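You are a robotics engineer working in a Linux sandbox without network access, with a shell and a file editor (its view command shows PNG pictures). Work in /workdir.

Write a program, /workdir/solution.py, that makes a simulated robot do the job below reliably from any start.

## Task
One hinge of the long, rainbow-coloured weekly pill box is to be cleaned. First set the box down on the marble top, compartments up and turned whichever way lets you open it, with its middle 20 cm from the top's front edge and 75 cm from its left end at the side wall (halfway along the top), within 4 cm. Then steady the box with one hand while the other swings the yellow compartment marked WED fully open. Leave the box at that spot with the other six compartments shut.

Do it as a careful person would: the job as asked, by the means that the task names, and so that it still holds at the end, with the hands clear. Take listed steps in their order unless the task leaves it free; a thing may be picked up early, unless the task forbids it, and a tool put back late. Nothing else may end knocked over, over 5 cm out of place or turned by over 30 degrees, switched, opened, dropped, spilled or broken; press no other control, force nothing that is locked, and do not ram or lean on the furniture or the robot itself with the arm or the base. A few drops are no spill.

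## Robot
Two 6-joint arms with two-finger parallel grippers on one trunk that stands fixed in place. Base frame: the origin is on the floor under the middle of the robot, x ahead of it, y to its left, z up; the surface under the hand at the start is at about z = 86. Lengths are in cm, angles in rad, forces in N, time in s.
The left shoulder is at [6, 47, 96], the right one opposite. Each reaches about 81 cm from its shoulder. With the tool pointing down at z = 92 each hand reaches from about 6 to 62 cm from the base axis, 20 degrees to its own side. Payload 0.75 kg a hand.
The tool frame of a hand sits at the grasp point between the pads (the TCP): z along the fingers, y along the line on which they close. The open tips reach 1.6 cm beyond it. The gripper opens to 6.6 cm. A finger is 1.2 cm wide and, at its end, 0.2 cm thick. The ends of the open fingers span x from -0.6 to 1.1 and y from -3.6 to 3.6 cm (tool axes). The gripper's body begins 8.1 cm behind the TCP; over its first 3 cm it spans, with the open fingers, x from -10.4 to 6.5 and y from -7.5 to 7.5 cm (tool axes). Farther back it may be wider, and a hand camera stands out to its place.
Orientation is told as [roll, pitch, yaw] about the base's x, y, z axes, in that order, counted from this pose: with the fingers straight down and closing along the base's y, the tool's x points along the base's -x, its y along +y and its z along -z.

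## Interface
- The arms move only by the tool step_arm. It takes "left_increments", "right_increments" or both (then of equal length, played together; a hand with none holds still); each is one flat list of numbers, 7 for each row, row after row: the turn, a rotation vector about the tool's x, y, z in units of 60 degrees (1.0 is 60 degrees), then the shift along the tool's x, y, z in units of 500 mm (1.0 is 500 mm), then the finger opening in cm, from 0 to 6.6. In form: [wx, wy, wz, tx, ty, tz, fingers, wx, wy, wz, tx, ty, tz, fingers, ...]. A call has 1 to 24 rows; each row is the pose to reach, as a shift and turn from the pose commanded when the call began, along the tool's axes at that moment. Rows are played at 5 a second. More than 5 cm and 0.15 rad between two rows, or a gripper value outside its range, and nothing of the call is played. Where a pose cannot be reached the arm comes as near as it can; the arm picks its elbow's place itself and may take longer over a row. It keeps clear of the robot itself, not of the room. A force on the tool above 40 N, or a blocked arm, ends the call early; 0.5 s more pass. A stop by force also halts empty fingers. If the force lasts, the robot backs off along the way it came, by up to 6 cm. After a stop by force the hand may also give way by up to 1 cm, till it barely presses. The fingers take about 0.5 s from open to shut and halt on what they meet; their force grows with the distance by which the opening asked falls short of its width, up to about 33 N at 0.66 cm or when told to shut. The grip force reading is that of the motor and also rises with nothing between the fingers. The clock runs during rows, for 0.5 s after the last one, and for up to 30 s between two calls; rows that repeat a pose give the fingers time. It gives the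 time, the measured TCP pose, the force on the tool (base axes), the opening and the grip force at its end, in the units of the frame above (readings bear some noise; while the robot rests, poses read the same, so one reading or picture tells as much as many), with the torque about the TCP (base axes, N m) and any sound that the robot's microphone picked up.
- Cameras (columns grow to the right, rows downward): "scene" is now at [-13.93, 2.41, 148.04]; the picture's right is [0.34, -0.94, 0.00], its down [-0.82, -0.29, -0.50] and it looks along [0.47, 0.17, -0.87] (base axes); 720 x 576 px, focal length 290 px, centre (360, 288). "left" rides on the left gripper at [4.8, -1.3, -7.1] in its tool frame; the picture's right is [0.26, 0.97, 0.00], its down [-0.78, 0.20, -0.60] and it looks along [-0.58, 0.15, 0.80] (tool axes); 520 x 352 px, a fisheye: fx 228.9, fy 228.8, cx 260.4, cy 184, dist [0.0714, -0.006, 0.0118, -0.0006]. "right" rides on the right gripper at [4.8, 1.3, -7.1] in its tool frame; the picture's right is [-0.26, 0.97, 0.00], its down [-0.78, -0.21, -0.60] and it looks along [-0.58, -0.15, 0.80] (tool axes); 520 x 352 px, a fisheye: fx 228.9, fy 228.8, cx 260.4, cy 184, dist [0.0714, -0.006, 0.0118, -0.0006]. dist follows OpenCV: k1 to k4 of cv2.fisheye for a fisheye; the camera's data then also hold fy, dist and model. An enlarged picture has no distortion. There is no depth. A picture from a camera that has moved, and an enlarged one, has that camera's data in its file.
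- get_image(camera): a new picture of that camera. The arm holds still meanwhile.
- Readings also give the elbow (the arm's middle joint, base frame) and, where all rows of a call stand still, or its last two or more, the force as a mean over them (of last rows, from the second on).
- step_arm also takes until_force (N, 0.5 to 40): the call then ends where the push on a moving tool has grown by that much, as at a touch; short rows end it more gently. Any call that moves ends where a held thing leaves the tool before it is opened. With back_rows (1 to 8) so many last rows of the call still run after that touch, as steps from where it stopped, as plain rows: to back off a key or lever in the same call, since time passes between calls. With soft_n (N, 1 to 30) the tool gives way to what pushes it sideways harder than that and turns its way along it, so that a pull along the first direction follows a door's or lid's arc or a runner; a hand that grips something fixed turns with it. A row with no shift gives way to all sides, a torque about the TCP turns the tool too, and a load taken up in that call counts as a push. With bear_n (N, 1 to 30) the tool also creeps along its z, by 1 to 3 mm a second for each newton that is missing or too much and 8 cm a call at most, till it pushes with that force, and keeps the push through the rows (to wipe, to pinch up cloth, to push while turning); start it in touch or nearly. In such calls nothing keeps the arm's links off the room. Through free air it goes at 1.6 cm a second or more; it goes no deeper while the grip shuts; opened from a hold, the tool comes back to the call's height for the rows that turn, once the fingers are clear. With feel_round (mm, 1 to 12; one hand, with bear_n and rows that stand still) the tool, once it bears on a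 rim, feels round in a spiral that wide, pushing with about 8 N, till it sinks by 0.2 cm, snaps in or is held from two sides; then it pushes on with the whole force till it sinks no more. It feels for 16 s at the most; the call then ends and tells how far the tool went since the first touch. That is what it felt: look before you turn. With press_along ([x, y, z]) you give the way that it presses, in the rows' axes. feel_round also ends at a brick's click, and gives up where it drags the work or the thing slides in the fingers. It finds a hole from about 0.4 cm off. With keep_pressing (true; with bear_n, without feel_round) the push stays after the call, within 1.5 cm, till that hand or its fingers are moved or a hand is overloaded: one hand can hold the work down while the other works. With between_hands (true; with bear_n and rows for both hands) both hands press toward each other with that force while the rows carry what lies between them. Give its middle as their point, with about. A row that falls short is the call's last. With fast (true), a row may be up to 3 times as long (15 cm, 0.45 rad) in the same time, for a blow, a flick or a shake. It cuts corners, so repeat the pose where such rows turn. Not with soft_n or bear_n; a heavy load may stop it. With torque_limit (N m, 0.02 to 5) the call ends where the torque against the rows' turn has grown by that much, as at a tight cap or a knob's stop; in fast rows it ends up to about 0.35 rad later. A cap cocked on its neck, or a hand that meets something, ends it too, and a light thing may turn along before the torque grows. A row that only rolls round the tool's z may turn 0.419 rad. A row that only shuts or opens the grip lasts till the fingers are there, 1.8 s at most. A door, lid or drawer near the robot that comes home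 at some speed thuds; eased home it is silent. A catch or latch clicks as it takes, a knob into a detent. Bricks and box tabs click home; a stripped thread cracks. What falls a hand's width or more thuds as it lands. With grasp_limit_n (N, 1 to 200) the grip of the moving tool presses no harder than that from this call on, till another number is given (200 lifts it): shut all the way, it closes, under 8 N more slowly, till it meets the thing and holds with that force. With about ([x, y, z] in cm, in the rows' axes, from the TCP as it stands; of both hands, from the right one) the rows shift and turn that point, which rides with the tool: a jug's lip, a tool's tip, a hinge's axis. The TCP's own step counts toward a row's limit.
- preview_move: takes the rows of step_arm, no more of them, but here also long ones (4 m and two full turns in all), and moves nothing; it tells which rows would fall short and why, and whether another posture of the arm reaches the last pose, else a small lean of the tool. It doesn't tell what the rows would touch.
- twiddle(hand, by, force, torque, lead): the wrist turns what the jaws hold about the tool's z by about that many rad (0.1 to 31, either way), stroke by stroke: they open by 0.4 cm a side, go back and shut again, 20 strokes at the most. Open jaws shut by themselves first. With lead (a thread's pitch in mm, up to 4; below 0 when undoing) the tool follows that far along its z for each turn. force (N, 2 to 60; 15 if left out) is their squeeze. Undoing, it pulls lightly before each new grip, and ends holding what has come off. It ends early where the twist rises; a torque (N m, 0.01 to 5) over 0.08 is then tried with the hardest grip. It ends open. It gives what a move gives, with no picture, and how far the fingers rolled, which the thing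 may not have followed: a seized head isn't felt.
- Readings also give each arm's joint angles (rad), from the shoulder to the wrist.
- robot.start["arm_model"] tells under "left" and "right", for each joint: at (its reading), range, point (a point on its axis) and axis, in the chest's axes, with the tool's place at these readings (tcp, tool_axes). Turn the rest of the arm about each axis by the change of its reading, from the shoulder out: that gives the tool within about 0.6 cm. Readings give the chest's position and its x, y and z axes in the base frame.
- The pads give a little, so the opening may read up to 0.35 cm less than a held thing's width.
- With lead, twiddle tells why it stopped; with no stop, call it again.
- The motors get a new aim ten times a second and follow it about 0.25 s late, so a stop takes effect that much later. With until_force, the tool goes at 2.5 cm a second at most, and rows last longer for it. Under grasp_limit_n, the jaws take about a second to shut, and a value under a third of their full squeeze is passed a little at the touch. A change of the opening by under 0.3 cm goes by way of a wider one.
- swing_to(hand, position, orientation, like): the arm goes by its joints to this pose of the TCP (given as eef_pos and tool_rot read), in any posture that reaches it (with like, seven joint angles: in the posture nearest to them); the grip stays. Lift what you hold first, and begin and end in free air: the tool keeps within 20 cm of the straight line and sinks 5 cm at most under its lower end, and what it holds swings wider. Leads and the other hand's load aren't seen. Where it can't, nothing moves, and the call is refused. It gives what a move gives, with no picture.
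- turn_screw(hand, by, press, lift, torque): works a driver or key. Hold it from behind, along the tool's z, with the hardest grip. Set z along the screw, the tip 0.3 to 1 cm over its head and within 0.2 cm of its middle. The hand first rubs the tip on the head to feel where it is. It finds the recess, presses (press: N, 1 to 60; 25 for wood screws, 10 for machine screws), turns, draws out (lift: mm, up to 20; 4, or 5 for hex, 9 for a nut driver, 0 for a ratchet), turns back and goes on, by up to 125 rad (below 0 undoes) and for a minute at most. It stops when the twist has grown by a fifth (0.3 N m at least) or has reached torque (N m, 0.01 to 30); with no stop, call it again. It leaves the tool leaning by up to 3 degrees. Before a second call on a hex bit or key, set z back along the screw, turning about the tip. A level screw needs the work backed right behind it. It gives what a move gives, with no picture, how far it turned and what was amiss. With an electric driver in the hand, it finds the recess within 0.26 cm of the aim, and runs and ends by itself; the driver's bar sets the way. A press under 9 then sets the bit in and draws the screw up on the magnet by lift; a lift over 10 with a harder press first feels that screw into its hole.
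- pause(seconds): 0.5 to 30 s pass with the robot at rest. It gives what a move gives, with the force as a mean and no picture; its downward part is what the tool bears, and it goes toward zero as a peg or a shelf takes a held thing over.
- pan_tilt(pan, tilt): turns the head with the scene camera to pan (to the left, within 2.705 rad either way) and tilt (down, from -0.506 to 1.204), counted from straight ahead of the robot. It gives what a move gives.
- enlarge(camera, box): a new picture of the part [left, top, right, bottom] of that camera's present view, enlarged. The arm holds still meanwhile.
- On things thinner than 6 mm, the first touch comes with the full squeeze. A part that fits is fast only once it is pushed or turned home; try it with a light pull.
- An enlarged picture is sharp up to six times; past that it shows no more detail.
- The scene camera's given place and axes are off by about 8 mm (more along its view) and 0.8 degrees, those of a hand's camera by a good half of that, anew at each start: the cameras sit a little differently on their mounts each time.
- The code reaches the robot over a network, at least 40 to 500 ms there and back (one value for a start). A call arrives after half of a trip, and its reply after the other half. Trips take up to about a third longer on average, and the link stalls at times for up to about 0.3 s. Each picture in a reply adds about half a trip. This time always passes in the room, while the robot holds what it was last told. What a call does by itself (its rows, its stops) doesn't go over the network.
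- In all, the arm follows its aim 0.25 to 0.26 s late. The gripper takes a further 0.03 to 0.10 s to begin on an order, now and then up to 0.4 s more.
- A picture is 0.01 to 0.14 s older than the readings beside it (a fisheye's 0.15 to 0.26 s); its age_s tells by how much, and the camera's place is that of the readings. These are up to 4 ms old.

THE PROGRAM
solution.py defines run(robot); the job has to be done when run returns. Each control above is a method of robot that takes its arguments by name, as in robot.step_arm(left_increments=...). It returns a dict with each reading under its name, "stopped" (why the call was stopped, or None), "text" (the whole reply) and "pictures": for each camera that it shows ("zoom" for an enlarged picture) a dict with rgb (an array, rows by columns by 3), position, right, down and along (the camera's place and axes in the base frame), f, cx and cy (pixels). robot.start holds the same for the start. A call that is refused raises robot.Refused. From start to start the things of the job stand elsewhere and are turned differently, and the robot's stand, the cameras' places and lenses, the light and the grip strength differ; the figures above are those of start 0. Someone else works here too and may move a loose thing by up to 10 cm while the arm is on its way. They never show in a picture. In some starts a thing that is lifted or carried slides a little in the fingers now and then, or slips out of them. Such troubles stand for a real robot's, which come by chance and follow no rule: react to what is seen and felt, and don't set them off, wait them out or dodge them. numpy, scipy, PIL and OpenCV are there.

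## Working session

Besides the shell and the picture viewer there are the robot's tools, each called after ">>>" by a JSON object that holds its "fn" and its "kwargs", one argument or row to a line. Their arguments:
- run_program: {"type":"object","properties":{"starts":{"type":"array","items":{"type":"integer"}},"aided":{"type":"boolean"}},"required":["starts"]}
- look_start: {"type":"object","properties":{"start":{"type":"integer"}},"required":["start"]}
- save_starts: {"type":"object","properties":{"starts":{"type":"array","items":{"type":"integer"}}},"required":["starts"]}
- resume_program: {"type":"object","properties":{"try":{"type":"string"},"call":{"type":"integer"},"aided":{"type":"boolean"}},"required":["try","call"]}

Start 0 reads:
time: 0.0
left_eef_pos: [31.98, 15.23, 106.05]
left_tool_rot: [0.01, 0.009, 0.0]
left_force: [0.7, -0.3, -0.7]
left_ft_torque: [-0.01, -0.05, -0.02]
left_gripper_width: 6.61
left_finger_force: 0.1
left_joint angles: [0.885, 0.183, 0.0, 1.333, 0.0, 1.639, 0.883]
left_elbow: [13.12, 38.34, 124.7]
right_eef_pos: [34.32, -8.62, 103.21]
right_tool_rot: [-0.01, 0.009, 0.002]
right_force: [-0.2, 0.2, 0.8]
right_ft_torque: [-0.03, 0.01, 0.0]
right_gripper_width: 6.61
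right_finger_force: 0.0
right_joint angles: [0.935, 0.436, 0.0, 1.051, 0.0, 1.669, 0.932]
right_elbow: [16.7, -32.6, 120.66]
chest position: [-0.0, -0.01, 96.0]
chest axes: [[1.0, 0.0, 0.0], [0.0, 1.0, 0.0], [0.0, 0.0, 1.0]]
head pan, tilt: [0.342, 1.049]
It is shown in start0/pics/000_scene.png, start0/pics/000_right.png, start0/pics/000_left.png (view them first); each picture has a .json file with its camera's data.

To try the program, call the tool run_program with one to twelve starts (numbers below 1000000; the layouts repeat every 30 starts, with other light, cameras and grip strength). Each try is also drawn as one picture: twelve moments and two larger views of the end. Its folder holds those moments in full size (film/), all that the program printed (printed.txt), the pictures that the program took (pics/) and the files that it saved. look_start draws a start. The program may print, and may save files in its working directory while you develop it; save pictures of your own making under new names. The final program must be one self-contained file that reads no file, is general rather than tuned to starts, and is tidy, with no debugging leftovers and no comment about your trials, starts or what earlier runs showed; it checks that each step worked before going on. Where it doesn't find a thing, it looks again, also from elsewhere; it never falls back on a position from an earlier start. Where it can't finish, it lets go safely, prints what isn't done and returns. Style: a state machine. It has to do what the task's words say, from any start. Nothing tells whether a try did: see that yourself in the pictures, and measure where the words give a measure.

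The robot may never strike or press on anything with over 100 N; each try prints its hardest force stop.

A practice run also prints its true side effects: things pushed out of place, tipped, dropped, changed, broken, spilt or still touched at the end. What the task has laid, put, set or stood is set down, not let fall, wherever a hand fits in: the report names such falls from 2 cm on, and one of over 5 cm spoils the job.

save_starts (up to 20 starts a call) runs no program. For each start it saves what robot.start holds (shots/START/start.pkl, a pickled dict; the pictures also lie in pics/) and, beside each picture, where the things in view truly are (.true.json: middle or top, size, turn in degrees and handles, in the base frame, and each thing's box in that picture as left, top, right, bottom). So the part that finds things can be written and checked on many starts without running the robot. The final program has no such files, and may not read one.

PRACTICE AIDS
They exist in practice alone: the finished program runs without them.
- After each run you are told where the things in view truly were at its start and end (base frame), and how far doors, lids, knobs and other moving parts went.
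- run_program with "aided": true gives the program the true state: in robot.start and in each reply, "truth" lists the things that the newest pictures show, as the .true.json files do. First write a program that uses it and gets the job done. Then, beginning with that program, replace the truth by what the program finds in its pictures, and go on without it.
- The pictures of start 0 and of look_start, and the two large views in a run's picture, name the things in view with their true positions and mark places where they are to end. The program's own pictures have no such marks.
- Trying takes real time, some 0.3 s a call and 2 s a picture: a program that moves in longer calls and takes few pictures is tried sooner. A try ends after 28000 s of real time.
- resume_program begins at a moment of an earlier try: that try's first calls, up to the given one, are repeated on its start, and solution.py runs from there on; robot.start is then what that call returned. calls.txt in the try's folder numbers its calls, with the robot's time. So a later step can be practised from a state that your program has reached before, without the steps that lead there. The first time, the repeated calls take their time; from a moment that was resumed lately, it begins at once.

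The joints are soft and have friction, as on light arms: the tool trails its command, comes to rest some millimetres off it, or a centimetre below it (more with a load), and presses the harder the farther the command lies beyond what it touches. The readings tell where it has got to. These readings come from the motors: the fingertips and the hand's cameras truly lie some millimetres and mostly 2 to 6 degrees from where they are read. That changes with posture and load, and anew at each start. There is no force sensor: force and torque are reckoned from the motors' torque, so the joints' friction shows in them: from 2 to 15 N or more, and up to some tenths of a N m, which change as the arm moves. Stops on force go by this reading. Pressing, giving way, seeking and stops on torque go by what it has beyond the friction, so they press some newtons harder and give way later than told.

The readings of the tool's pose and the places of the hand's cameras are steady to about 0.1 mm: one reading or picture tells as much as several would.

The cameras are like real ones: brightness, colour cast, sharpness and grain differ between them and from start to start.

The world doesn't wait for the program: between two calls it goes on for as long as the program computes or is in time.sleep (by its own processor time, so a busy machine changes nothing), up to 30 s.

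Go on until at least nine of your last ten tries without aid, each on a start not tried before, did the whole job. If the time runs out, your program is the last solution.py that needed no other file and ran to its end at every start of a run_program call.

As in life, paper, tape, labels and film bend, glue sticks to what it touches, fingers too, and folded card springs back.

```bash
cd /workdir; ls -laR . | head -50; cat start0/pics/*.json; python3 -c "import cv2, scipy, numpy; print(cv2.__version__, scipy.__version__, numpy.__version__)"; nproc; free -g
```

```text
.:
total 16
drwxr-xr-x  4 agent agent 4096 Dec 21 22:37 .
drwxr-xr-x 22 root  root  4096 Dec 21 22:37 ..
drwxr-xr-x  2 agent agent 4096 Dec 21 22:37 pics
drwxr-xr-x  3 agent agent 4096 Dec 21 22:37 start0

./pics:
total 8
drwxr-xr-x 2 agent agent 4096 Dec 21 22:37 .
drwxr-xr-x 4 agent agent 4096 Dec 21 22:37 ..

./start0:
total 12
drwxr-xr-x 3 agent agent 4096 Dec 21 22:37 .
drwxr-xr-x 4 agent agent 4096 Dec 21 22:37 ..
drwxr-xr-x 2 agent agent 4096 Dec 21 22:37 pics

./start0/pics:
total 1004
drwxr-xr-x 2 agent agent   4096 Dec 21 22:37 .
drwxr-xr-x 3 agent agent   4096 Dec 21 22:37 ..
-rw-r--r-- 1 agent agent    271 Jan  1  1970 000_left.json
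-rw-r--r-- 1 agent agent 238626 Jan  1  1970 000_left.png
-rw-r--r-- 1 agent agent    271 Jan  1  1970 000_right.json
-rw-r--r-- 1 agent agent 240935 Jan  1  1970 000_right.png
-rw-r--r-- 1 agent agent    196 Jan  1  1970 000_scene.json
-rw-r--r-- 1 agent agent 521503 Jan  1  1970 000_scene.png
{"position": [27.28, 13.9, 113.13], "right": [-0.2568, 0.9664, 0.0128], "down": [0.7802, 0.1995, 0.5929], "along": [0.5705, 0.1622, -0.8051], "f": 228.9, "cx": 260.4, "cy": 184.0, "fy": 228.8, "dist": [0.0714, -0.006, 0.0118, -0.0006], "model": "fisheye", "age_s": 0.172}{"position": [29.69, -7.26, 110.26], "right": [0.2529, 0.9674, -0.0115], "down": [0.7805, -0.197, 0.5932], "along": [0.5716, -0.159, -0.805], "f": 228.9, "cx": 260.4, "cy": 184.0, "fy": 228.8, "dist": [0.0714, -0.006, 0.0118, -0.0006], "model": "fisheye", "age_s": 0.194}{"position": [-13.93, 2.41, 148.04], "right": [0.3359, -0.9419, 0.0], "down": [-0.8163, -0.2911, -0.4989], "along": [0.4699, 0.1676, -0.8667], "f": 290.1, "cx": 360.0, "cy": 288.0, "age_s": 0.032}4.12.0 1.16.1 2.3.5
2
               total        used        free      shared  buff/cache   available
Mem:               3           0           3           0           0           3
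Swap:              0           0           0
```

View /workdir/start0/pics/000_scene.png

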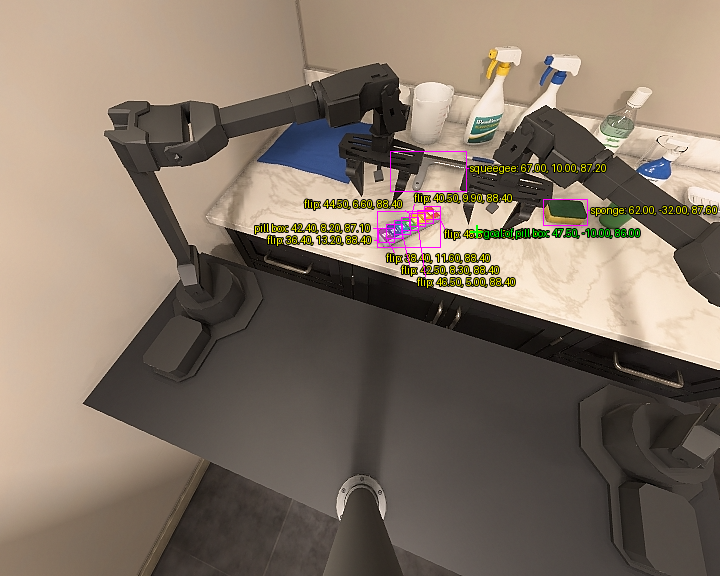

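View /workdir/start0/pics/000_left.png

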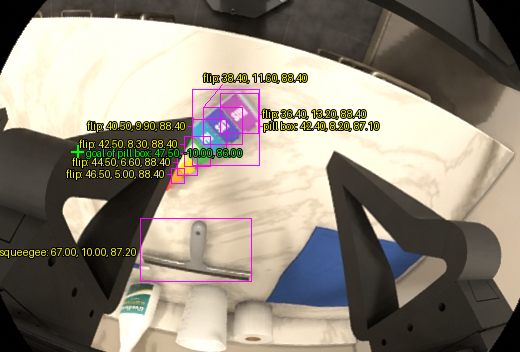

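View /workdir/start0/pics/000_right.png

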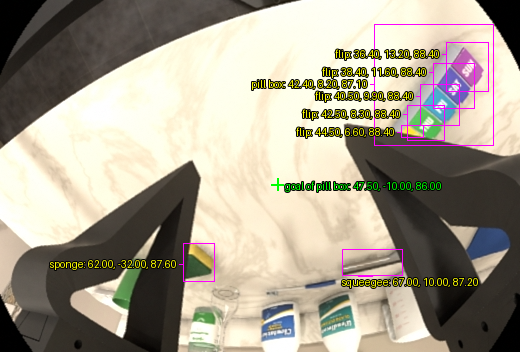

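>>> {"fn": "save_starts", "kwargs": {
  "starts": [0,1,2,3,4,5,6,7,8,9,10,11,12,13,14,15,16,17,18,19]
}}

```text
shots/0: start.pkl, pics/000_scene.true.json, pics/000_right.true.json, pics/000_left.true.json
shots/1: start.pkl, pics/000_scene.true.json, pics/000_right.true.json, pics/000_left.true.json
shots/2: start.pkl, pics/000_scene.true.json, pics/000_right.true.json, pics/000_left.true.json
shots/3: start.pkl, pics/000_scene.true.json, pics/000_right.true.json, pics/000_left.true.json
shots/4: start.pkl, pics/000_scene.true.json, pics/000_right.true.json, pics/000_left.true.json
shots/5: start.pkl, pics/000_scene.true.json, pics/000_right.true.json, pics/000_left.true.json
shots/6: start.pkl, pics/000_scene.true.json, pics/000_right.true.json, pics/000_left.true.json
shots/7: start.pkl, pics/000_scene.true.json, pics/000_right.true.json, pics/000_left.true.json
shots/8: start.pkl, pics/000_scene.true.json, pics/000_right.true.json, pics/000_left.true.json
shots/9: start.pkl, pics/000_scene.true.json, pics/000_right.true.json, pics/000_left.true.json
shots/10: start.pkl, pics/000_scene.true.json, pics/000_right.true.json, pics/000_left.true.json
shots/11: start.pkl, pics/000_scene.true.json, pics/000_right.true.json, pics/000_left.true.json
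shots/12: start.pkl, pics/000_scene.true.json, pics/000_right.true.json, pics/000_left.true.json
shots/13: start.pkl, pics/000_scene.true.json, pics/000_right.true.json, pics/000_left.true.json
shots/14: start.pkl, pics/000_scene.true.json, pics/000_right.true.json, pics/000_left.true.json
shots/15: start.pkl, pics/000_scene.true.json, pics/000_right.true.json, pics/000_left.true.json
shots/16: start.pkl, pics/000_scene.true.json, pics/000_right.true.json, pics/000_left.true.json
shots/17: start.pkl, pics/000_scene.true.json, pics/000_right.true.json, pics/000_left.true.json
shots/18: start.pkl, pics/000_scene.true.json, pics/000_right.true.json, pics/000_left.true.json
shots/19: start.pkl, pics/000_scene.true.json, pics/000_right.true.json, pics/000_left.true.json
```

```bash
cd /workdir; ls shots/0 shots/0/pics; cat shots/0/pics/000_scene.true.json; echo; python3 -c "
import pickle
s=pickle.load(open('shots/0/start.pkl','rb'))
for k,v in s.items():
    if k=='pictures':
        for c,p in v.items(): print(c,{kk:(vv if kk!='rgb' else vv.shape) for kk,vv in p.items()})
    else: print(k,':',v)
"
```

```text
shots/0:
pics
start.pkl

shots/0/pics:
000_left.json
000_left.png
000_left.true.json
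000_right.json
000_right.png
000_right.true.json
000_scene.json
000_scene.png
000_scene.true.json
{"time_s": 0.0, "things": [{"name": "pill box", "centre": [42.4, 8.2, 87.1], "size": [18.4, 4.2, 2.2], "yaw": 140.0, "tilt": 0, "foot_top_z": [86.0, 88.2], "box": [377, 211, 440, 247]}, {"name": "marble top", "top": [63.5, -10.0, 86.0], "size": [146.0, 68.0], "yaw": -90.0}, {"name": "flip", "centre": [44.5, 6.6, 88.4], "handles": [[45.9, 8.3, 88.3]], "moves": "turns", "axis": [0.77, -0.64, 0.0], "pivot": [43.1, 4.9, 88.3], "now": -0.0, "shut_open": [0.0, 125.0], "box": [409, 213, 425, 226]}, {"name": "flip", "centre": [36.4, 13.2, 88.4], "handles": [[37.8, 14.9, 88.3]], "moves": "turns", "axis": [0.77, -0.64, 0.0], "pivot": [35.0, 11.5, 88.3], "now": -0.0, "shut_open": [0.0, 125.0], "box": [378, 228, 394, 242]}, {"name": "flip", "centre": [38.4, 11.6, 88.4], "handles": [[39.9, 13.3, 88.3]], "moves": "turns", "axis": [0.77, -0.64, 0.0], "pivot": [37.1, 9.9, 88.3], "now": -0.0, "shut_open": [0.0, 125.0], "box": [386, 224, 402, 238]}, {"name": "flip", "centre": [40.5, 9.9, 88.4], "handles": [[41.9, 11.6, 88.3]], "moves": "turns", "axis": [0.77, -0.64, 0.0], "pivot": [39.1, 8.2, 88.3], "now": -0.0, "shut_open": [0.0, 125.0], "box": [394, 220, 410, 234]}, {"name": "flip", "centre": [42.5, 8.3, 88.4], "handles": [[43.9, 10.0, 88.3]], "moves": "turns", "axis": [0.77, -0.64, 0.0], "pivot": [41.1, 6.6, 88.3], "now": -0.0, "shut_open": [0.0, 125.0], "box": [401, 217, 418, 230]}, {"name": "flip", "centre": [46.5, 5.0, 88.4], "handles": [[47.9, 6.7, 88.3]], "moves": "turns", "axis": [0.77, -0.64, 0.0], "pivot": [45.1, 3.3, 88.3], "now": -0.0, "shut_open": [0.0, 125.0], "box": [417, 210, 433, 223]}, {"name": "flip", "centre": [48.5, 3.3, 88.4], "handles": [[49.9, 5.0, 88.3]], "moves": "turns",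 "axis": [0.77, -0.64, 0.0], "pivot": [47.1, 1.6, 88.3], "now": -0.0, "shut_open": [0.0, 125.0], "box": [424, 206, 440, 219]}, {"name": "sponge", "centre": [62.0, -32.0, 87.6], "corners": [[65.9, -35.8, 86.3], [64.0, -27.0, 86.3], [58.1, -28.2, 86.3], [60.0, -37.0, 88.9]], "top_z": 89.2, "box": [543, 199, 587, 225]}, {"name": "squeegee", "centre": [67.0, 10.0, 87.2], "size": [25.0, 18.0, 2.5], "yaw": -90.0, "tilt": 0, "foot_top_z": [86.0, 88.5], "handles": [[63.7, 10.0, 87.2]], "box": [390, 151, 466, 191]}]}
stopped : None
text : time: 0.0
left_eef_pos: [31.98, 15.23, 106.05]
left_tool_rot: [0.01, 0.009, 0.0]
left_force: [0.7, -0.3, -0.7]
left_ft_torque: [-0.01, -0.05, -0.02]
left_gripper_width: 6.61
left_finger_force: 0.1
left_joint angles: [0.885, 0.183, 0.0, 1.333, 0.0, 1.639, 0.883]
left_elbow: [13.12, 38.34, 124.7]
right_eef_pos: [34.32, -8.62, 103.21]
right_tool_rot: [-0.01, 0.009, 0.002]
right_force: [-0.2, 0.2, 0.8]
right_ft_torque: [-0.03, 0.01, 0.0]
right_gripper_width: 6.61
right_finger_force: 0.0
right_joint angles: [0.935, 0.436, 0.0, 1.051, 0.0, 1.669, 0.932]
right_elbow: [16.7, -32.6, 120.66]
chest position: [-0.0, -0.01, 96.0]
chest axes: [[1.0, 0.0, 0.0], [0.0, 1.0, 0.0], [0.0, 0.0, 1.0]]
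head pan, tilt: [0.342, 1.049]
time : 0.0
left_eef_pos : [31.98, 15.23, 106.05]
left_tool_rot : [0.01, 0.009, 0.0]
left_force : [0.7, -0.3, -0.7]
left_ft_torque : [-0.01, -0.05, -0.02]
left_gripper_width : 6.61
left_finger_force : 0.1
left_joint angles : [0.885, 0.183, 0.0, 1.333, 0.0, 1.639, 0.883]
left_elbow : [13.12, 38.34, 124.7]
right_eef_pos : [34.32, -8.62, 103.21]
right_tool_rot : [-0.01, 0.009, 0.002]
right_force : [-0.2, 0.2, 0.8]
right_ft_torque : [-0.03, 0.01, 0.0]
right_gripper_width : 6.61
right_finger_force : 0.0
right_joint angles : [0.935, 0.436, 0.0, 1.051, 0.0, 1.669, 0.932]
right_elbow : [16.7, -32.6, 120.66]
chest position : [-0.0, -0.01, 96.0]
chest axes : [[1.0, 0.0, 0.0], [0.0, 1.0, 0.0], [0.0, 0.0, 1.0]]
head pan, tilt : [0.342, 1.049]
scene {'position': array([-13.93,   2.41, 148.04]), 'right': array([ 0.3359, -0.9419,  0.    ]), 'down': array([-0.8163, -0.2911, -0.4989]), 'along': array([ 0.4699,  0.1676, -0.8667]), 'f': 290.1, 'cx': 360.0, 'cy': 288.0, 'age_s': 0.032, 'rgb': (576, 720, 3)}
right {'position': array([ 29.69,  -7.26, 110.26]), 'right': array([ 0.2529,  0.9674, -0.0115]), 'down': array([ 0.7805, -0.197 ,  0.5932]), 'along': array([ 0.5716, -0.159 , -0.805 ]), 'f': 228.9, 'cx': 260.4, 'cy': 184.0, 'fy': 228.8, 'dist': array([ 0.0714, -0.006 ,  0.0118, -0.0006]), 'model': 'fisheye', 'age_s': 0.194, 'rgb': (352, 520, 3)}
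left {'position': array([ 27.28,  13.9 , 113.13]), 'right': array([-0.2568,  0.9664,  0.0128]), 'down': array([0.7802, 0.1995, 0.5929]), 'along': array([ 0.5705,  0.1622, -0.8051]), 'f': 228.9, 'cx': 260.4, 'cy': 184.0, 'fy': 228.8, 'dist': array([ 0.0714, -0.006 ,  0.0118, -0.0006]), 'model': 'fisheye', 'age_s': 0.172, 'rgb': (352, 520, 3)}
arm_model : {'left': {'at': [0.88506, 0.18378, 0.0, 1.33273, 0.00017, 1.63904, 0.88383], 'range': [[-3.05433, 3.05433], [-1.81514, 1.22173], [0.0, 0.0], [0.03491, 3.10669], [-3.05433, 3.05433], [-1.8326, 2.19911], [-3.05433, 3.05433]], 'point': [[6.0, 47.0, -4.8], [6.0, 47.0, 0.0], [6.0, 47.0, 0.0], [13.18, 38.22, 28.41], [25.83, 22.77, 29.49], [32.15, 15.04, 30.03], [32.06, 15.15, 19.56]], 'axis': [[0.0, 0.0, -1.0], [0.774, 0.6332, 0.0], [0.0, 0.0, 0.0], [0.774, 0.6332, 0.0], [-0.6323, 0.7728, -0.0542], [0.774, 0.6332, -0.0001], [0.0089, -0.0108, 0.9999]], 'slides': [False, False, False, False, False, False, False], 'tcp': [31.98, 15.25, 10.06], 'tool_axes': [[-1.0, 0.0004, 0.0081], [0.0005, 0.9999, 0.0107], [-0.0081, 0.0108, -0.9999]]}, 'right': {'at': [0.93497, 0.43686, 0.0, 1.04982, 0.0007, 1.66853, 0.93218], 'range': [[-3.05433, 3.05433], [-1.81514, 1.22173], [0.0, 0.0], [0.03491, 3.10669], [-3.05433, 3.05433], [-1.8326, 2.19911], [-3.05433, 3.05433]], 'point': [[6.0, -47.0, -4.81], [6.0, -47.0, 0.0], [6.0, -47.0, 0.0], [16.74, -32.45, 24.66], [28.57, -16.41, 26.34], [34.49, -8.39, 27.18], [34.4, -8.5, 16.71]], 'axis': [[0.0, 0.0, 1.0], [-0.8046, 0.5938, 0.0], [0.0, 0.0, 0.0], [-0.8046, 0.5938, 0.0], [0.5917, 0.8018, 0.084], [-0.8047, 0.5937, 0.0008], [-0.0087, -0.0105, -0.9999]], 'slides': [False, False, False, False, False, False, False], 'tcp': [34.32, -8.6, 7.21], 'tool_axes': [[-1.0, -0.0021, 0.0079], [-0.0021, 0.9999, -0.0105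], [-0.0079, -0.0105, -0.9999]]}}
```

```bash
cd /workdir; cat > truth.py <<'E'
import json,pickle,sys,glob,os
import numpy as np
for i in sorted(int(os.path.basename(d)) for d in glob.glob('shots/*')):
    s=pickle.load(open(f'shots/{i}/start.pkl','rb'))
    th=[]
    for c in ['scene','left','right']:
        th+=json.load(open(f'shots/{i}/pics/000_{c}.true.json'))['things']
    seen={}
    for t in th:
        seen.setdefault(t['name'],t)
    p=seen.get('pill box',{}); m=seen.get('marble top',{})
    print(i,'box',p.get('centre'),p.get('size'),p.get('yaw'),p.get('tilt'),'| top',m.get('top'),m.get('size'),m.get('yaw'),'|',[(k,v.get('centre')) for k,v in seen.items() if k not in('pill box','marble top','flip')], s['head pan, tilt'], np.round(s['pictures']['scene']['position'],1),s['left_eef_pos'],s['right_eef_pos'], s['chest position'])
E
python3 truth.py
python3 -c "
from PIL import Image
for k in range(0,20,4):
    im=Image.new('RGB',(1440,1152))
    for j in range(4):
        im.paste(Image.open(f'shots/{k+j}/pics/000_scene.png'),((j%2)*720,(j//2)*576))
    im.save(f'pics/m{k}.png')
"
```

```text
0 box [42.4, 8.2, 87.1] [18.4, 4.2, 2.2] 140.0 0 | top [63.5, -10.0, 86.0] [146.0, 68.0] -90.0 | [('sponge', [62.0, -32.0, 87.6]), ('squeegee', [67.0, 10.0, 87.2])] [0.342, 1.049] [-13.9   2.4 148. ] [31.98, 15.23, 106.05] [34.32, -8.62, 103.21] [-0.0, -0.01, 96.0]
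1 box [45.8, 7.3, 87.1] [18.4, 4.2, 2.2] 110.0 0 | top [63.5, -5.0, 86.0] [146.0, 68.0] -90.0 | [('squeegee', [67.0, 15.0, 87.2]), ('sponge', [62.0, -27.0, 87.6])] [-0.178, 0.901] [-12.6  -1.4 149.2] [32.03, 15.2, 105.72] [28.12, -7.0, 108.17] [0.01, 0.0, 96.0]
2 box [43.7, 5.4, 87.1] [18.4, 4.2, 2.2] -94.0 0 | top [63.5, -10.0, 86.0] [146.0, 68.0] -90.0 | [('squeegee', [67.0, 10.0, 87.2]), ('top left drawer', [52.6, 42.5, 69.3])] [0.394, 0.956] [-13.5   3.  148.7] [35.98, 21.38, 103.36] [28.16, -6.99, 108.04] [0.01, -0.01, 96.0]
3 box [38.5, 7.8, 87.1] [18.4, 4.2, 2.2] -171.0 0 | top [58.5, -5.0, 86.0] [146.0, 68.0] -90.0 | [('squeegee', [62.0, 15.0, 87.2]), ('sponge', [57.0, -27.0, 87.6]), ('top left drawer', [47.6, 47.5, 69.3])] [0.454, 0.918] [-13.4   3.5 149. ] [36.13, 21.12, 103.4] [27.03, -10.48, 108.93] [0.0, -0.01, 95.99]
4 box [40.4, 6.5, 87.1] [18.4, 4.2, 2.2] 142.0 0 | top [58.5, -10.0, 86.0] [146.0, 68.0] -90.0 | [('sponge', [57.0, -32.0, 87.6]), ('squeegee', [62.0, 10.0, 87.2]), ('toothbrush', [74.5, -11.0, 86.8])] [0.45, 1.065] [-14.4   3.1 147.9] [26.29, 12.26, 107.69] [34.21, -9.26, 103.18] [0.0, 0.02, 96.01]
5 box [38.7, 7.7, 87.1] [18.4, 4.2, 2.2] 104.0 0 | top [58.5, -5.0, 86.0] [146.0, 68.0] -90.0 | [('sponge', [57.0, -27.0, 87.6]), ('plastic cup', [59.0, -40.0, 91.0]), ('bud vase', [73.0, -25.0, 93.5]), ('squeegee', [62.0, 15.0, 87.2])] [0.396, 0.963] [-13.5   3.  148.7] [26.81, 11.11, 110.2] [32.77, -13.38, 103.26] [0.01, 0.0, 95.98]
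6 box [43.2, 8.4, 87.1] [18.4, 4.2, 2.2] 121.0 0 | top [63.5, -10.0, 86.0] [146.0, 68.0] -90.0 | [] [0.291, 0.663] [-11.6   2.7 151.3] [29.99, 18.91, 108.44] [27.69, -8.51, 107.32] [-0.01, 0.01, 96.0]
7 box [37.5, 8.6, 87.1] [18.4, 4.2, 2.2] -50.0 0 | top [58.5, -10.0, 86.0] [146.0, 68.0] -90.0 | [('squeegee', [62.0, 10.0, 87.2]), ('sponge', [57.0, -32.0, 87.6]), ('top left drawer', [47.6, 42.5, 69.3]), ('microfibre cloth', [66.1, 45.9, 86.3]), ('toothbrush', [74.5, -11.0, 86.8]), ('plastic cup', [59.0, -45.0, 91.0])] [0.538, 1.072] [-14.7   3.6 147.9] [36.74, 20.01, 103.32] [33.81, -10.41, 103.19] [0.0, -0.0, 95.99]
8 box [44.5, 7.8, 87.1] [18.4, 4.2, 2.2] 56.0 0 | top [63.5, -10.0, 86.0] [146.0, 68.0] -90.0 | [('sponge', [62.0, -32.0, 87.6]), ('squeegee', [67.0, 10.0, 87.2])] [0.278, 0.909] [-12.9   2.2 149.1] [30.42, 18.18, 111.78] [33.86, -10.27, 103.28] [-0.01, 0.01, 96.02]
9 box [38.8, 6.0, 87.1] [18.4, 4.2, 2.2] 79.0 0 | top [58.5, -10.0, 86.0] [146.0, 68.0] -90.0 | [('sponge', [57.0, -32.0, 87.6]), ('squeegee', [62.0, 10.0, 87.2]), ('toothbrush', [74.5, -11.0, 86.8]), ('plastic cup', [59.0, -45.0, 91.0])] [0.417, 0.689] [-12.2   3.8 151. ] [32.99, 12.85, 103.29] [33.88, -10.19, 103.21] [-0.01, 0.01, 96.0]
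10 box [38.4, 1.4, 87.1] [18.4, 4.2, 2.2] -135.0 0 | top [58.5, -10.0, 86.0] [146.0, 68.0] -90.0 | [('sponge', [57.0, -32.0, 87.6]), ('squeegee', [62.0, 10.0, 87.2]), ('plastic cup', [59.0, -45.0, 91.0])] [0.365, 0.946] [-13.3   2.8 148.8] [31.91, 15.5, 103.31] [31.51, -16.21, 103.33] [-0.0, -0.01, 96.0]
11 box [39.2, 0.2, 87.1] [18.4, 4.2, 2.2] -44.0 0 | top [58.5, -10.0, 86.0] [146.0, 68.0] -90.0 | [('sponge', [57.0, -32.0, 87.6]), ('squeegee', [62.0, 10.0, 87.2]), ('plastic cup', [59.0, -45.0, 91.0])] [0.337, 0.724] [-12.    3.  150.7] [33.34, 11.96, 103.2] [32.72, -13.52, 103.23] [-0.01, 0.0, 95.99]
12 box [38.6, 5.6, 87.1] [18.4, 4.2, 2.2] -151.0 0 | top [58.5, -10.0, 86.0] [146.0, 68.0] -90.0 | [('sponge', [57.0, -32.0, 87.6]), ('squeegee', [62.0, 10.0, 87.2]), ('plastic cup', [59.0, -45.0, 91.0]), ('toothbrush', [74.5, -11.0, 86.8])] [0.335, 0.764] [-12.2   3.  150.4] [26.51, 11.84, 109.26] [33.56, -11.13, 103.27] [0.01, -0.01, 96.0]
13 box [40.4, 2.3, 87.1] [18.4, 4.2, 2.2] -12.0 0 | top [58.5, -10.0, 86.0] [146.0, 68.0] -90.0 | [('sponge', [57.0, -32.0, 87.6]), ('squeegee', [62.0, 10.0, 87.2]), ('plastic cup', [59.0, -45.0, 91.0]), ('toothbrush', [74.5, -11.0, 86.8])] [0.374, 0.752] [-12.3   3.3 150.5] [27.28, 10.04, 107.32] [32.96, -12.91, 103.31] [-0.0, -0.02, 96.0]
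14 box [43.9, 3.4, 87.1] [18.4, 4.2, 2.2] -118.0 0 | top [63.5, -10.0, 86.0] [146.0, 68.0] -90.0 | [] [0.197, 0.908] [-12.7   1.6 149.1] [27.22, 10.03, 105.87] [27.16, -10.29, 107.68] [-0.01, -0.0, 96.01]
15 box [37.9, 0.5, 87.1] [18.4, 4.2, 2.2] 9.0 0 | top [58.5, -10.0, 86.0] [146.0, 68.0] -90.0 | [('sponge', [57.0, -32.0, 87.6]), ('squeegee', [62.0, 10.0, 87.2]), ('plastic cup', [59.0, -45.0, 91.0])] [0.396, 1.122] [-14.6   2.6 147.5] [33.91, 10.28, 103.18] [32.12, -14.96, 103.41] [-0.01, -0.0, 96.0]
16 box [37.7, 8.8, 87.1] [18.4, 4.2, 2.2] -124.0 0 | top [58.5, -10.0, 86.0] [146.0, 68.0] -90.0 | [('sponge', [57.0, -32.0, 87.6]), ('squeegee', [62.0, 10.0, 87.2]), ('toothbrush', [74.5, -11.0, 86.8])] [0.419, 0.995] [-13.8   3.1 148.4] [30.87, 17.33, 107.89] [34.62, -7.36, 103.13] [0.01, -0.01, 95.99]
17 box [37.4, 7.4, 87.1] [18.4, 4.2, 2.2] 164.0 0 | top [58.5, -10.0, 86.0] [146.0, 68.0] -90.0 | [('sponge', [57.0, -32.0, 87.6]), ('squeegee', [62.0, 10.0, 87.2]), ('toothbrush', [74.5, -11.0, 86.8])] [0.408, 0.766] [-12.5   3.6 150.3] [25.96, 12.99, 110.41] [34.37, -8.44, 103.22] [0.0, 0.01, 96.01]
18 box [38.6, 8.5, 87.1] [18.4, 4.2, 2.2] -150.0 0 | top [58.5, -10.0, 86.0] [146.0, 68.0] -90.0 | [('squeegee', [62.0, 10.0, 87.2]), ('sponge', [57.0, -32.0, 87.6]), ('toothbrush', [74.5, -11.0, 86.8])] [0.349, 0.948] [-13.3   2.7 148.8] [31.88, 15.3, 103.32] [34.85, -6.25, 103.18] [0.0, 0.0, 95.98]
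19 box [42.7, 6.1, 87.1] [18.4, 4.2, 2.2] -25.0 0 | top [63.5, -10.0, 86.0] [146.0, 68.0] -90.0 | [('squeegee', [67.0, 10.0, 87.2]), ('top left drawer', [52.6, 42.5, 69.3])] [0.391, 0.846] [-12.8   3.2 149.6] [36.55, 20.29, 103.34] [28.05, -7.29, 106.86] [-0.02, -0.0, 96.01]
```

View /workdir/pics/m0.png

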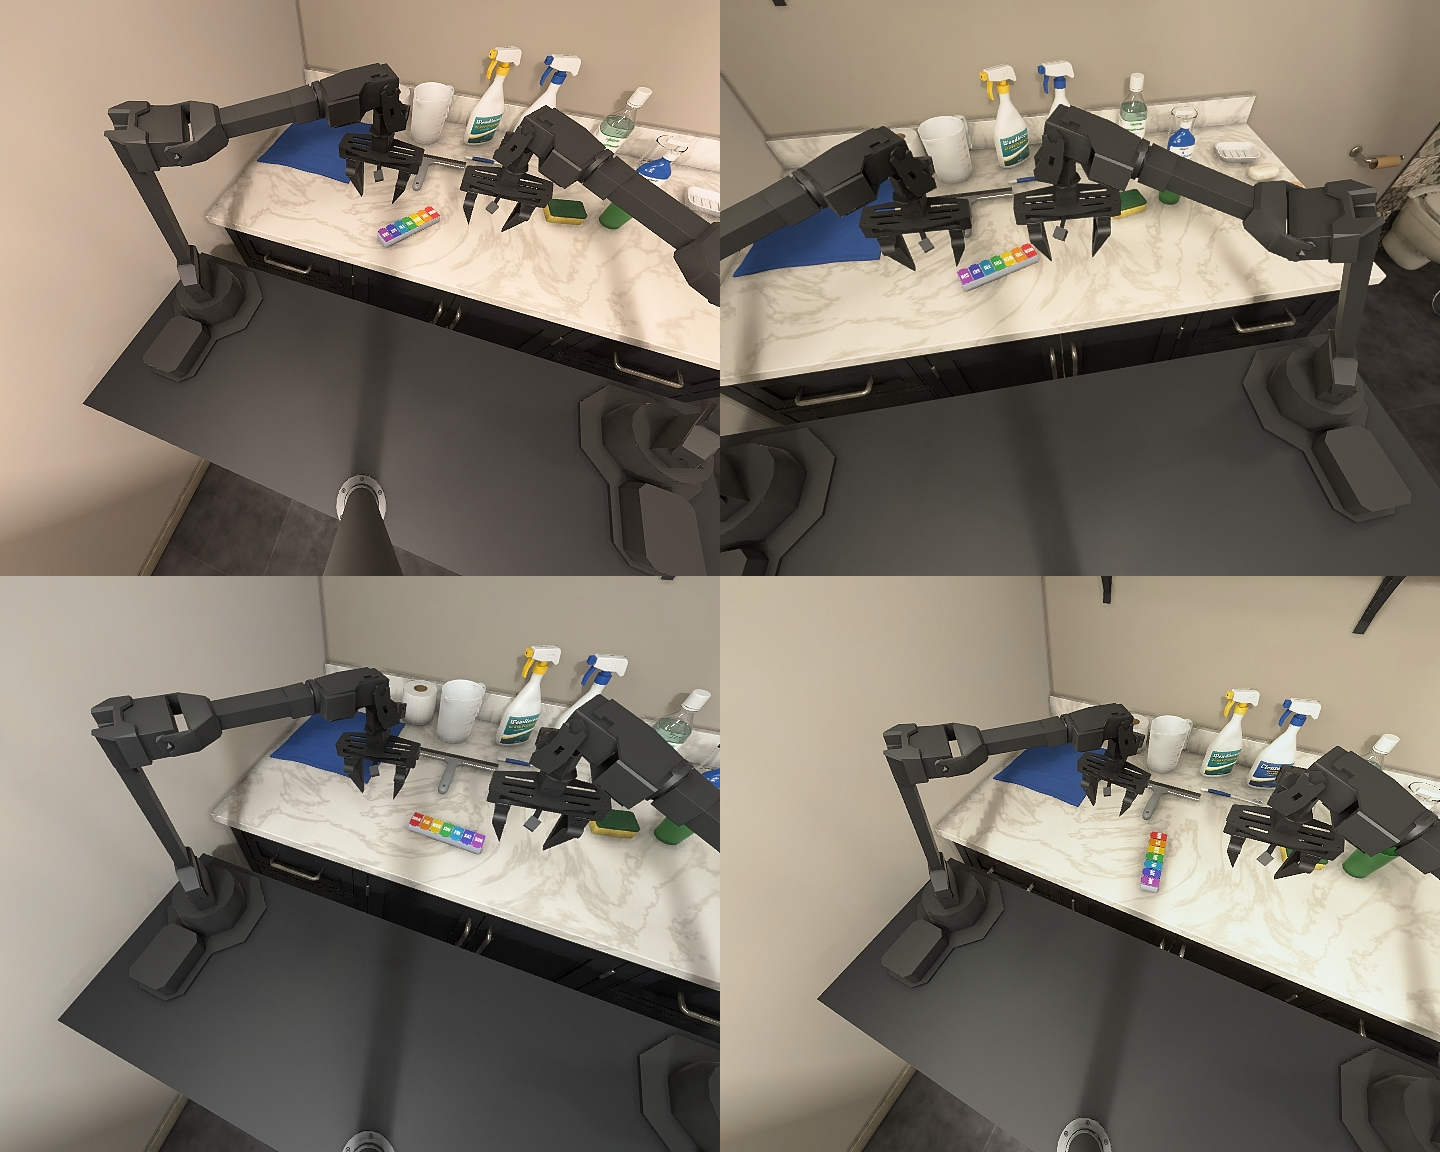

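View /workdir/pics/m4.png

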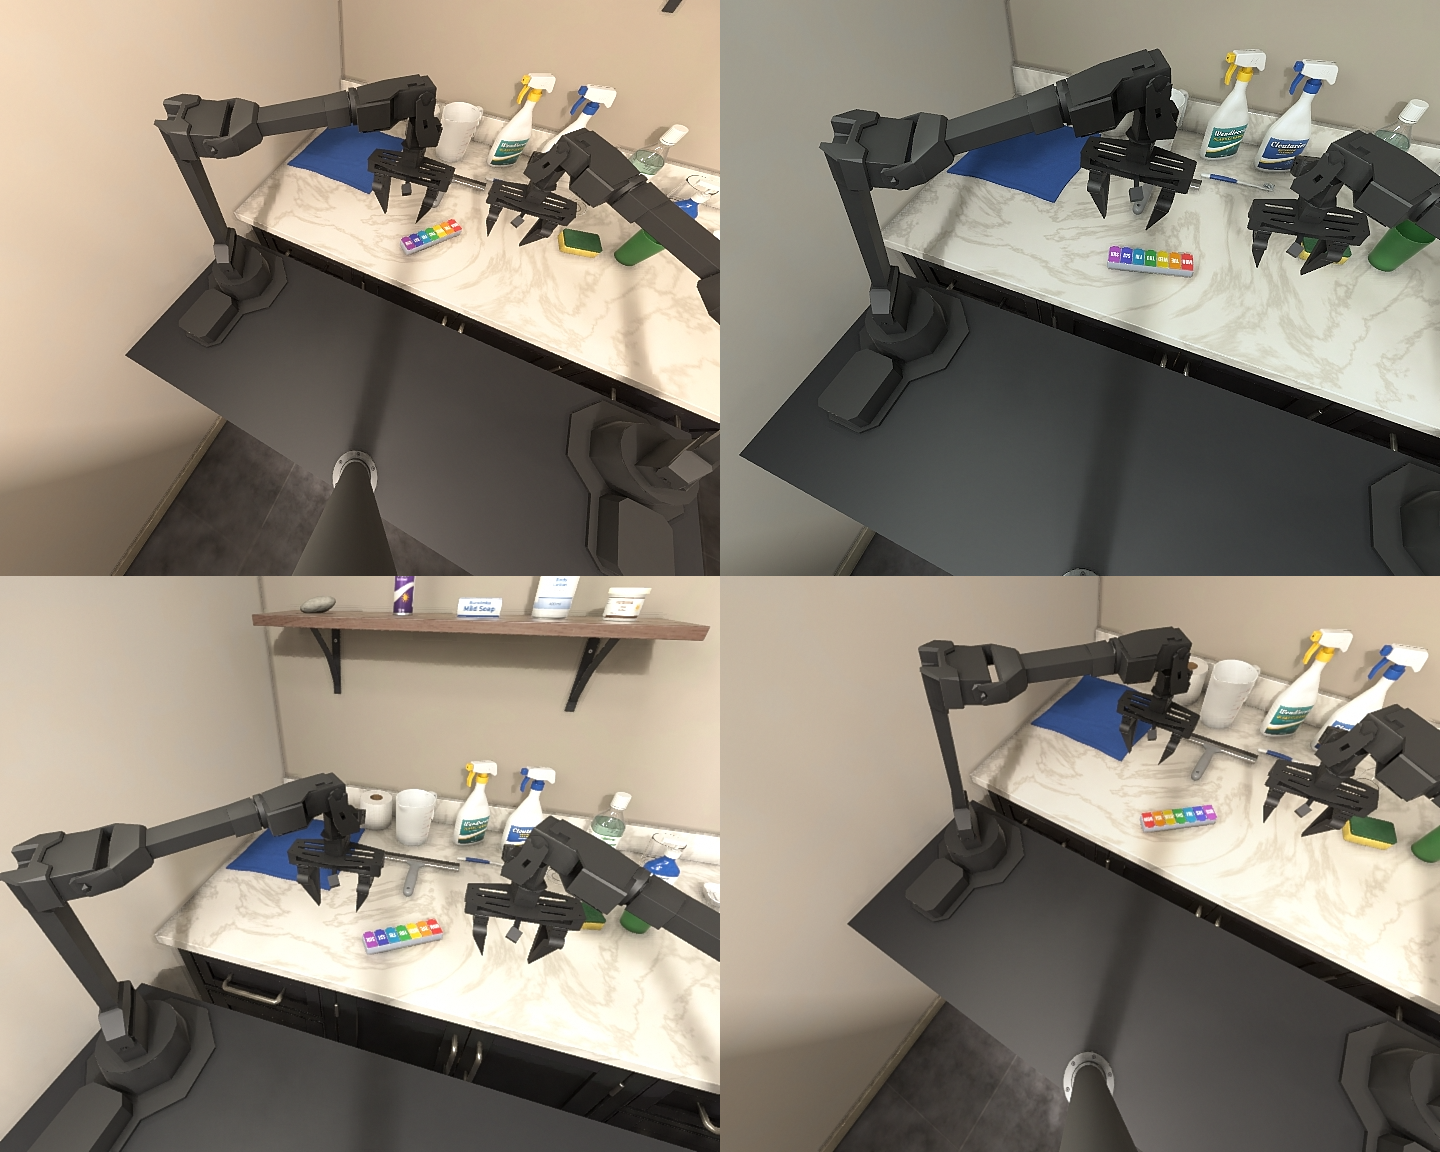

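```bash
cd /workdir; cat > solution.py <<'E'
import numpy as np, pickle
from PIL import Image
def proj(p,P):
    d=np.array(P)-p['position']
    return p['cx']+p['f']*(d@p['right'])/(d@p['along']), p['cy']+p['f']*(d@p['down'])/(d@p['along'])
def run(robot):
    s=robot.start
    print(s.keys())
    print(s['truth'])
    box=[t for t in s['truth'] if t['name']=='pill box'][0]
    u,v=proj(s['pictures']['scene'],box['centre'])
    r=robot.enlarge(camera='scene',box=[int(u-50),int(v-40),int(u+50),int(v+40)])
    print(r.keys(), r['text'])
    print({k:(v if k!='rgb' else v.shape) for k,v in r['pictures']['zoom'].items()})
    r=robot.pan_tilt(pan=0.0,tilt=0.8)
    print(r['text'], r['pictures'].keys())
    r=robot.get_image(camera='scene')
    print(r['text'], r['pictures'].keys())
    r=robot.step_arm(left_increments=[0,0,0,0,0,0.05,6.6, 0,0,0,0,0,0.1,6.6])
    print(r['text'], r['pictures'].keys())
    r=robot.enlarge(camera='left',box=[160,60,320,200])
    print({k:(v if k!='rgb' else v.shape) for k,v in r['pictures']['zoom'].items()})
    r=robot.step_arm(left_increments=[0,0,0,0,0,0.0,0, 0,0,0,0,0,0.0,0])
    print(r['text'], r['pictures'].keys())
    r=robot.get_image(camera='left')
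E
```

```text
(no output)
```

>>> {"fn": "run_program", "kwargs": {
  "starts": [0],
  "aided": true
}}

```text
start 0: the program ran to its end; ended at 6 s after 7 calls; force stops 0; side effects: none; picture: runs/002_start0/film.png
truly, at the start (base frame, cm): pill box middle [42.4, 8.2, 87.1], turned 140.0 degrees; marble top top [63.5, -10.0, 86.0], turned -90.0 degrees; flip middle [44.5, 6.6, 88.4], turned to -0.0 degrees (shut 0.0, open 125.0); flip middle [36.4, 13.2, 88.4], turned to -0.0 degrees (shut 0.0, open 125.0); flip middle [38.4, 11.6, 88.4], turned to -0.0 degrees (shut 0.0, open 125.0); flip middle [40.5, 9.9, 88.4], turned to -0.0 degrees (shut 0.0, open 125.0); flip middle [42.5, 8.3, 88.4], turned to -0.0 degrees (shut 0.0, open 125.0); flip middle [46.5, 5.0, 88.4], turned to -0.0 degrees (shut 0.0, open 125.0); flip middle [48.5, 3.3, 88.4], turned to -0.0 degrees (shut 0.0, open 125.0); sponge middle [62.0, -32.0, 87.6]; squeegee middle [67.0, 10.0, 87.2], turned -90.0 degrees
truly, at the end (base frame, cm): pill box middle [42.4, 8.2, 87.1], turned 140.0 degrees; marble top top [63.5, -10.0, 86.0], turned -90.0 degrees; flip middle [44.5, 6.6, 88.4], turned to -0.0 degrees (shut 0.0, open 125.0); flip middle [36.4, 13.2, 88.4], turned to -0.0 degrees (shut 0.0, open 125.0); flip middle [38.4, 11.6, 88.4], turned to -0.0 degrees (shut 0.0, open 125.0); flip middle [40.5, 9.9, 88.4], turned to -0.0 degrees (shut 0.0, open 125.0); flip middle [42.5, 8.3, 88.4], turned to -0.0 degrees (shut 0.0, open 125.0); flip middle [46.5, 5.0, 88.4], turned to -0.0 degrees (shut 0.0, open 125.0); flip middle [48.5, 3.3, 88.4], turned to -0.0 degrees (shut 0.0, open 125.0); sponge middle [62.0, -32.0, 87.6]; squeegee middle [67.0, 10.0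, 87.2], turned -90.0 degrees
truly, parts that move: flip turns from 0 (shut) to 125 (open) degrees: -0 at the start, -0 to -0 on the way, -0 at the end; flip turns from 0 (shut) to 125 (open) degrees: -0 at the start, -0 to -0 on the way, -0 at the end; flip turns from 0 (shut) to 125 (open) degrees: -0 at the start, -0 to -0 on the way, -0 at the end; flip turns from 0 (shut) to 125 (open) degrees: -0 at the start, -0 to -0 on the way, -0 at the end; flip turns from 0 (shut) to 125 (open) degrees: -0 at the start, -0 to -0 on the way, -0 at the end; flip turns from 0 (shut) to 125 (open) degrees: -0 at the start, -0 to -0 on the way, -0 at the end; flip turns from 0 (shut) to 125 (open) degrees: -0 at the start, -0 to -0 on the way, -0 at the end
finger_force: 0.1
left_joint angles: [0.885, 0.183, 0.0, 1.332, 0.0, 1.639, 0.883]
left_elbow: [13.12, 38.34, 124.7]
right_eef_pos: [34.31, -8.64, 103.22]
right_tool_rot: [-0.012, 0.009, 0.002]
right_force: [2.1, 2.9, 3.3]
right_ft_torque: [-0.24, 0.09, 0.02]
right_gripper_width: 6.61
right_finger_force: 0.1
right_joint angles: [0.935, 0.436, 0.0, 1.049, 0.0, 1.67, 0.932]
right_elbow: [16.7, -32.6, 120.66]
chest position: [-0.0, -0.01, 96.0]
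chest axes: [[1.0, 0.0, 0.0], [0.0, 1.0, 0.0], [0.0, 0.0, 1.0]]
head pan, tilt: [-0.002, 0.799] dict_keys([])
taken dict_keys(['scene'])
time: 3.0
left_eef_pos: [31.99, 15.25, 101.53]
left_tool_rot: [0.005, 0.004, 0.0]
left_force: [4.3, -5.3, 5.9]
left_ft_torque: [0.23, 0.26, 0.0]
left_gripper_width: 6.61
left_finger_force: 0.0
left_joint angles: [0.885, 0.183, 0.0, 1.485, 0.0, 1.482, 0.883]
left_elbow: [13.12, 38.34, 124.7]
right_eef_pos: [34.31, -8.65, 103.21]
right_tool_rot: [-0.012, 0.009, 0.002]
right_force: [1.9, 3.3, 1.7]
right_ft_torque: [-0.22, 0.07, 0.0]
right_gripper_width: 6.61
right_finger_force: 0.0
right_joint angles: [0.935, 0.436, 0.0, 1.049, 0.0, 1.67, 0.932]
right_elbow: [16.7, -32.6, 120.66]
left joints allow a turn about the tool's z of: [3.84, -2.094]
chest position: [-0.0, -0.01, 96.0]
chest axes: [[1.0, 0.0, 0.0], [0.0, 1.0, 0.0], [0.0, 0.0, 1.0]]
head pan, tilt: [-0.002, 0.799] dict_keys([])
{'position': array([ 27.27,  13.92, 108.49]), 'right': array([-0.2569,  0.9665,  0.0071]), 'down': array([0.7776, 0.2023, 0.5953]), 'along': array([ 0.574 ,  0.1584, -0.8034]), 'f': 656.8, 'cx': 330.7, 'cy': 440.0, 'age_s': 0.197, 'rgb': (520, 520, 3)}
time: 5.2
left_eef_pos: [31.98, 15.27, 101.36]
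left_tool_rot: [0.007, 0.005, 0.0]
left_force: [0.2, -2.2, 3.5]
left_mean force: [1.21, -1.8, 3.82]
left_ft_torque: [0.11, 0.14, -0.03]
left_gripper_width: 0.0
left_finger_force: 26.1
left_joint angles: [0.885, 0.183, 0.0, 1.489, 0.0, 1.477, 0.883]
left_elbow: [13.12, 38.34, 124.7]
right_eef_pos: [34.31, -8.65, 103.2]
right_tool_rot: [-0.012, 0.009, 0.002]
right_force: [1.0, 2.9, 2.2]
right_mean force: [1.56, 2.71, 2.04]
right_ft_torque: [-0.19, 0.08, -0.01]
right_gripper_width: 6.61
right_finger_force: 0.1
right_joint angles: [0.935, 0.436, 0.0, 1.051, 0.002, 1.67, 0.932]
right_elbow: [16.7, -32.6, 120.66]
left joints allow a turn about the tool's z of: [3.84, -2.094]
chest position: [-0.0, -0.01, 96.0]
chest axes: [[1.0, 0.0, 0.0], [0.0, 1.0, 0.0], [0.0, 0.0, 1.0]]
head pan, tilt: [-0.002, 0.799] dict_keys([])
```

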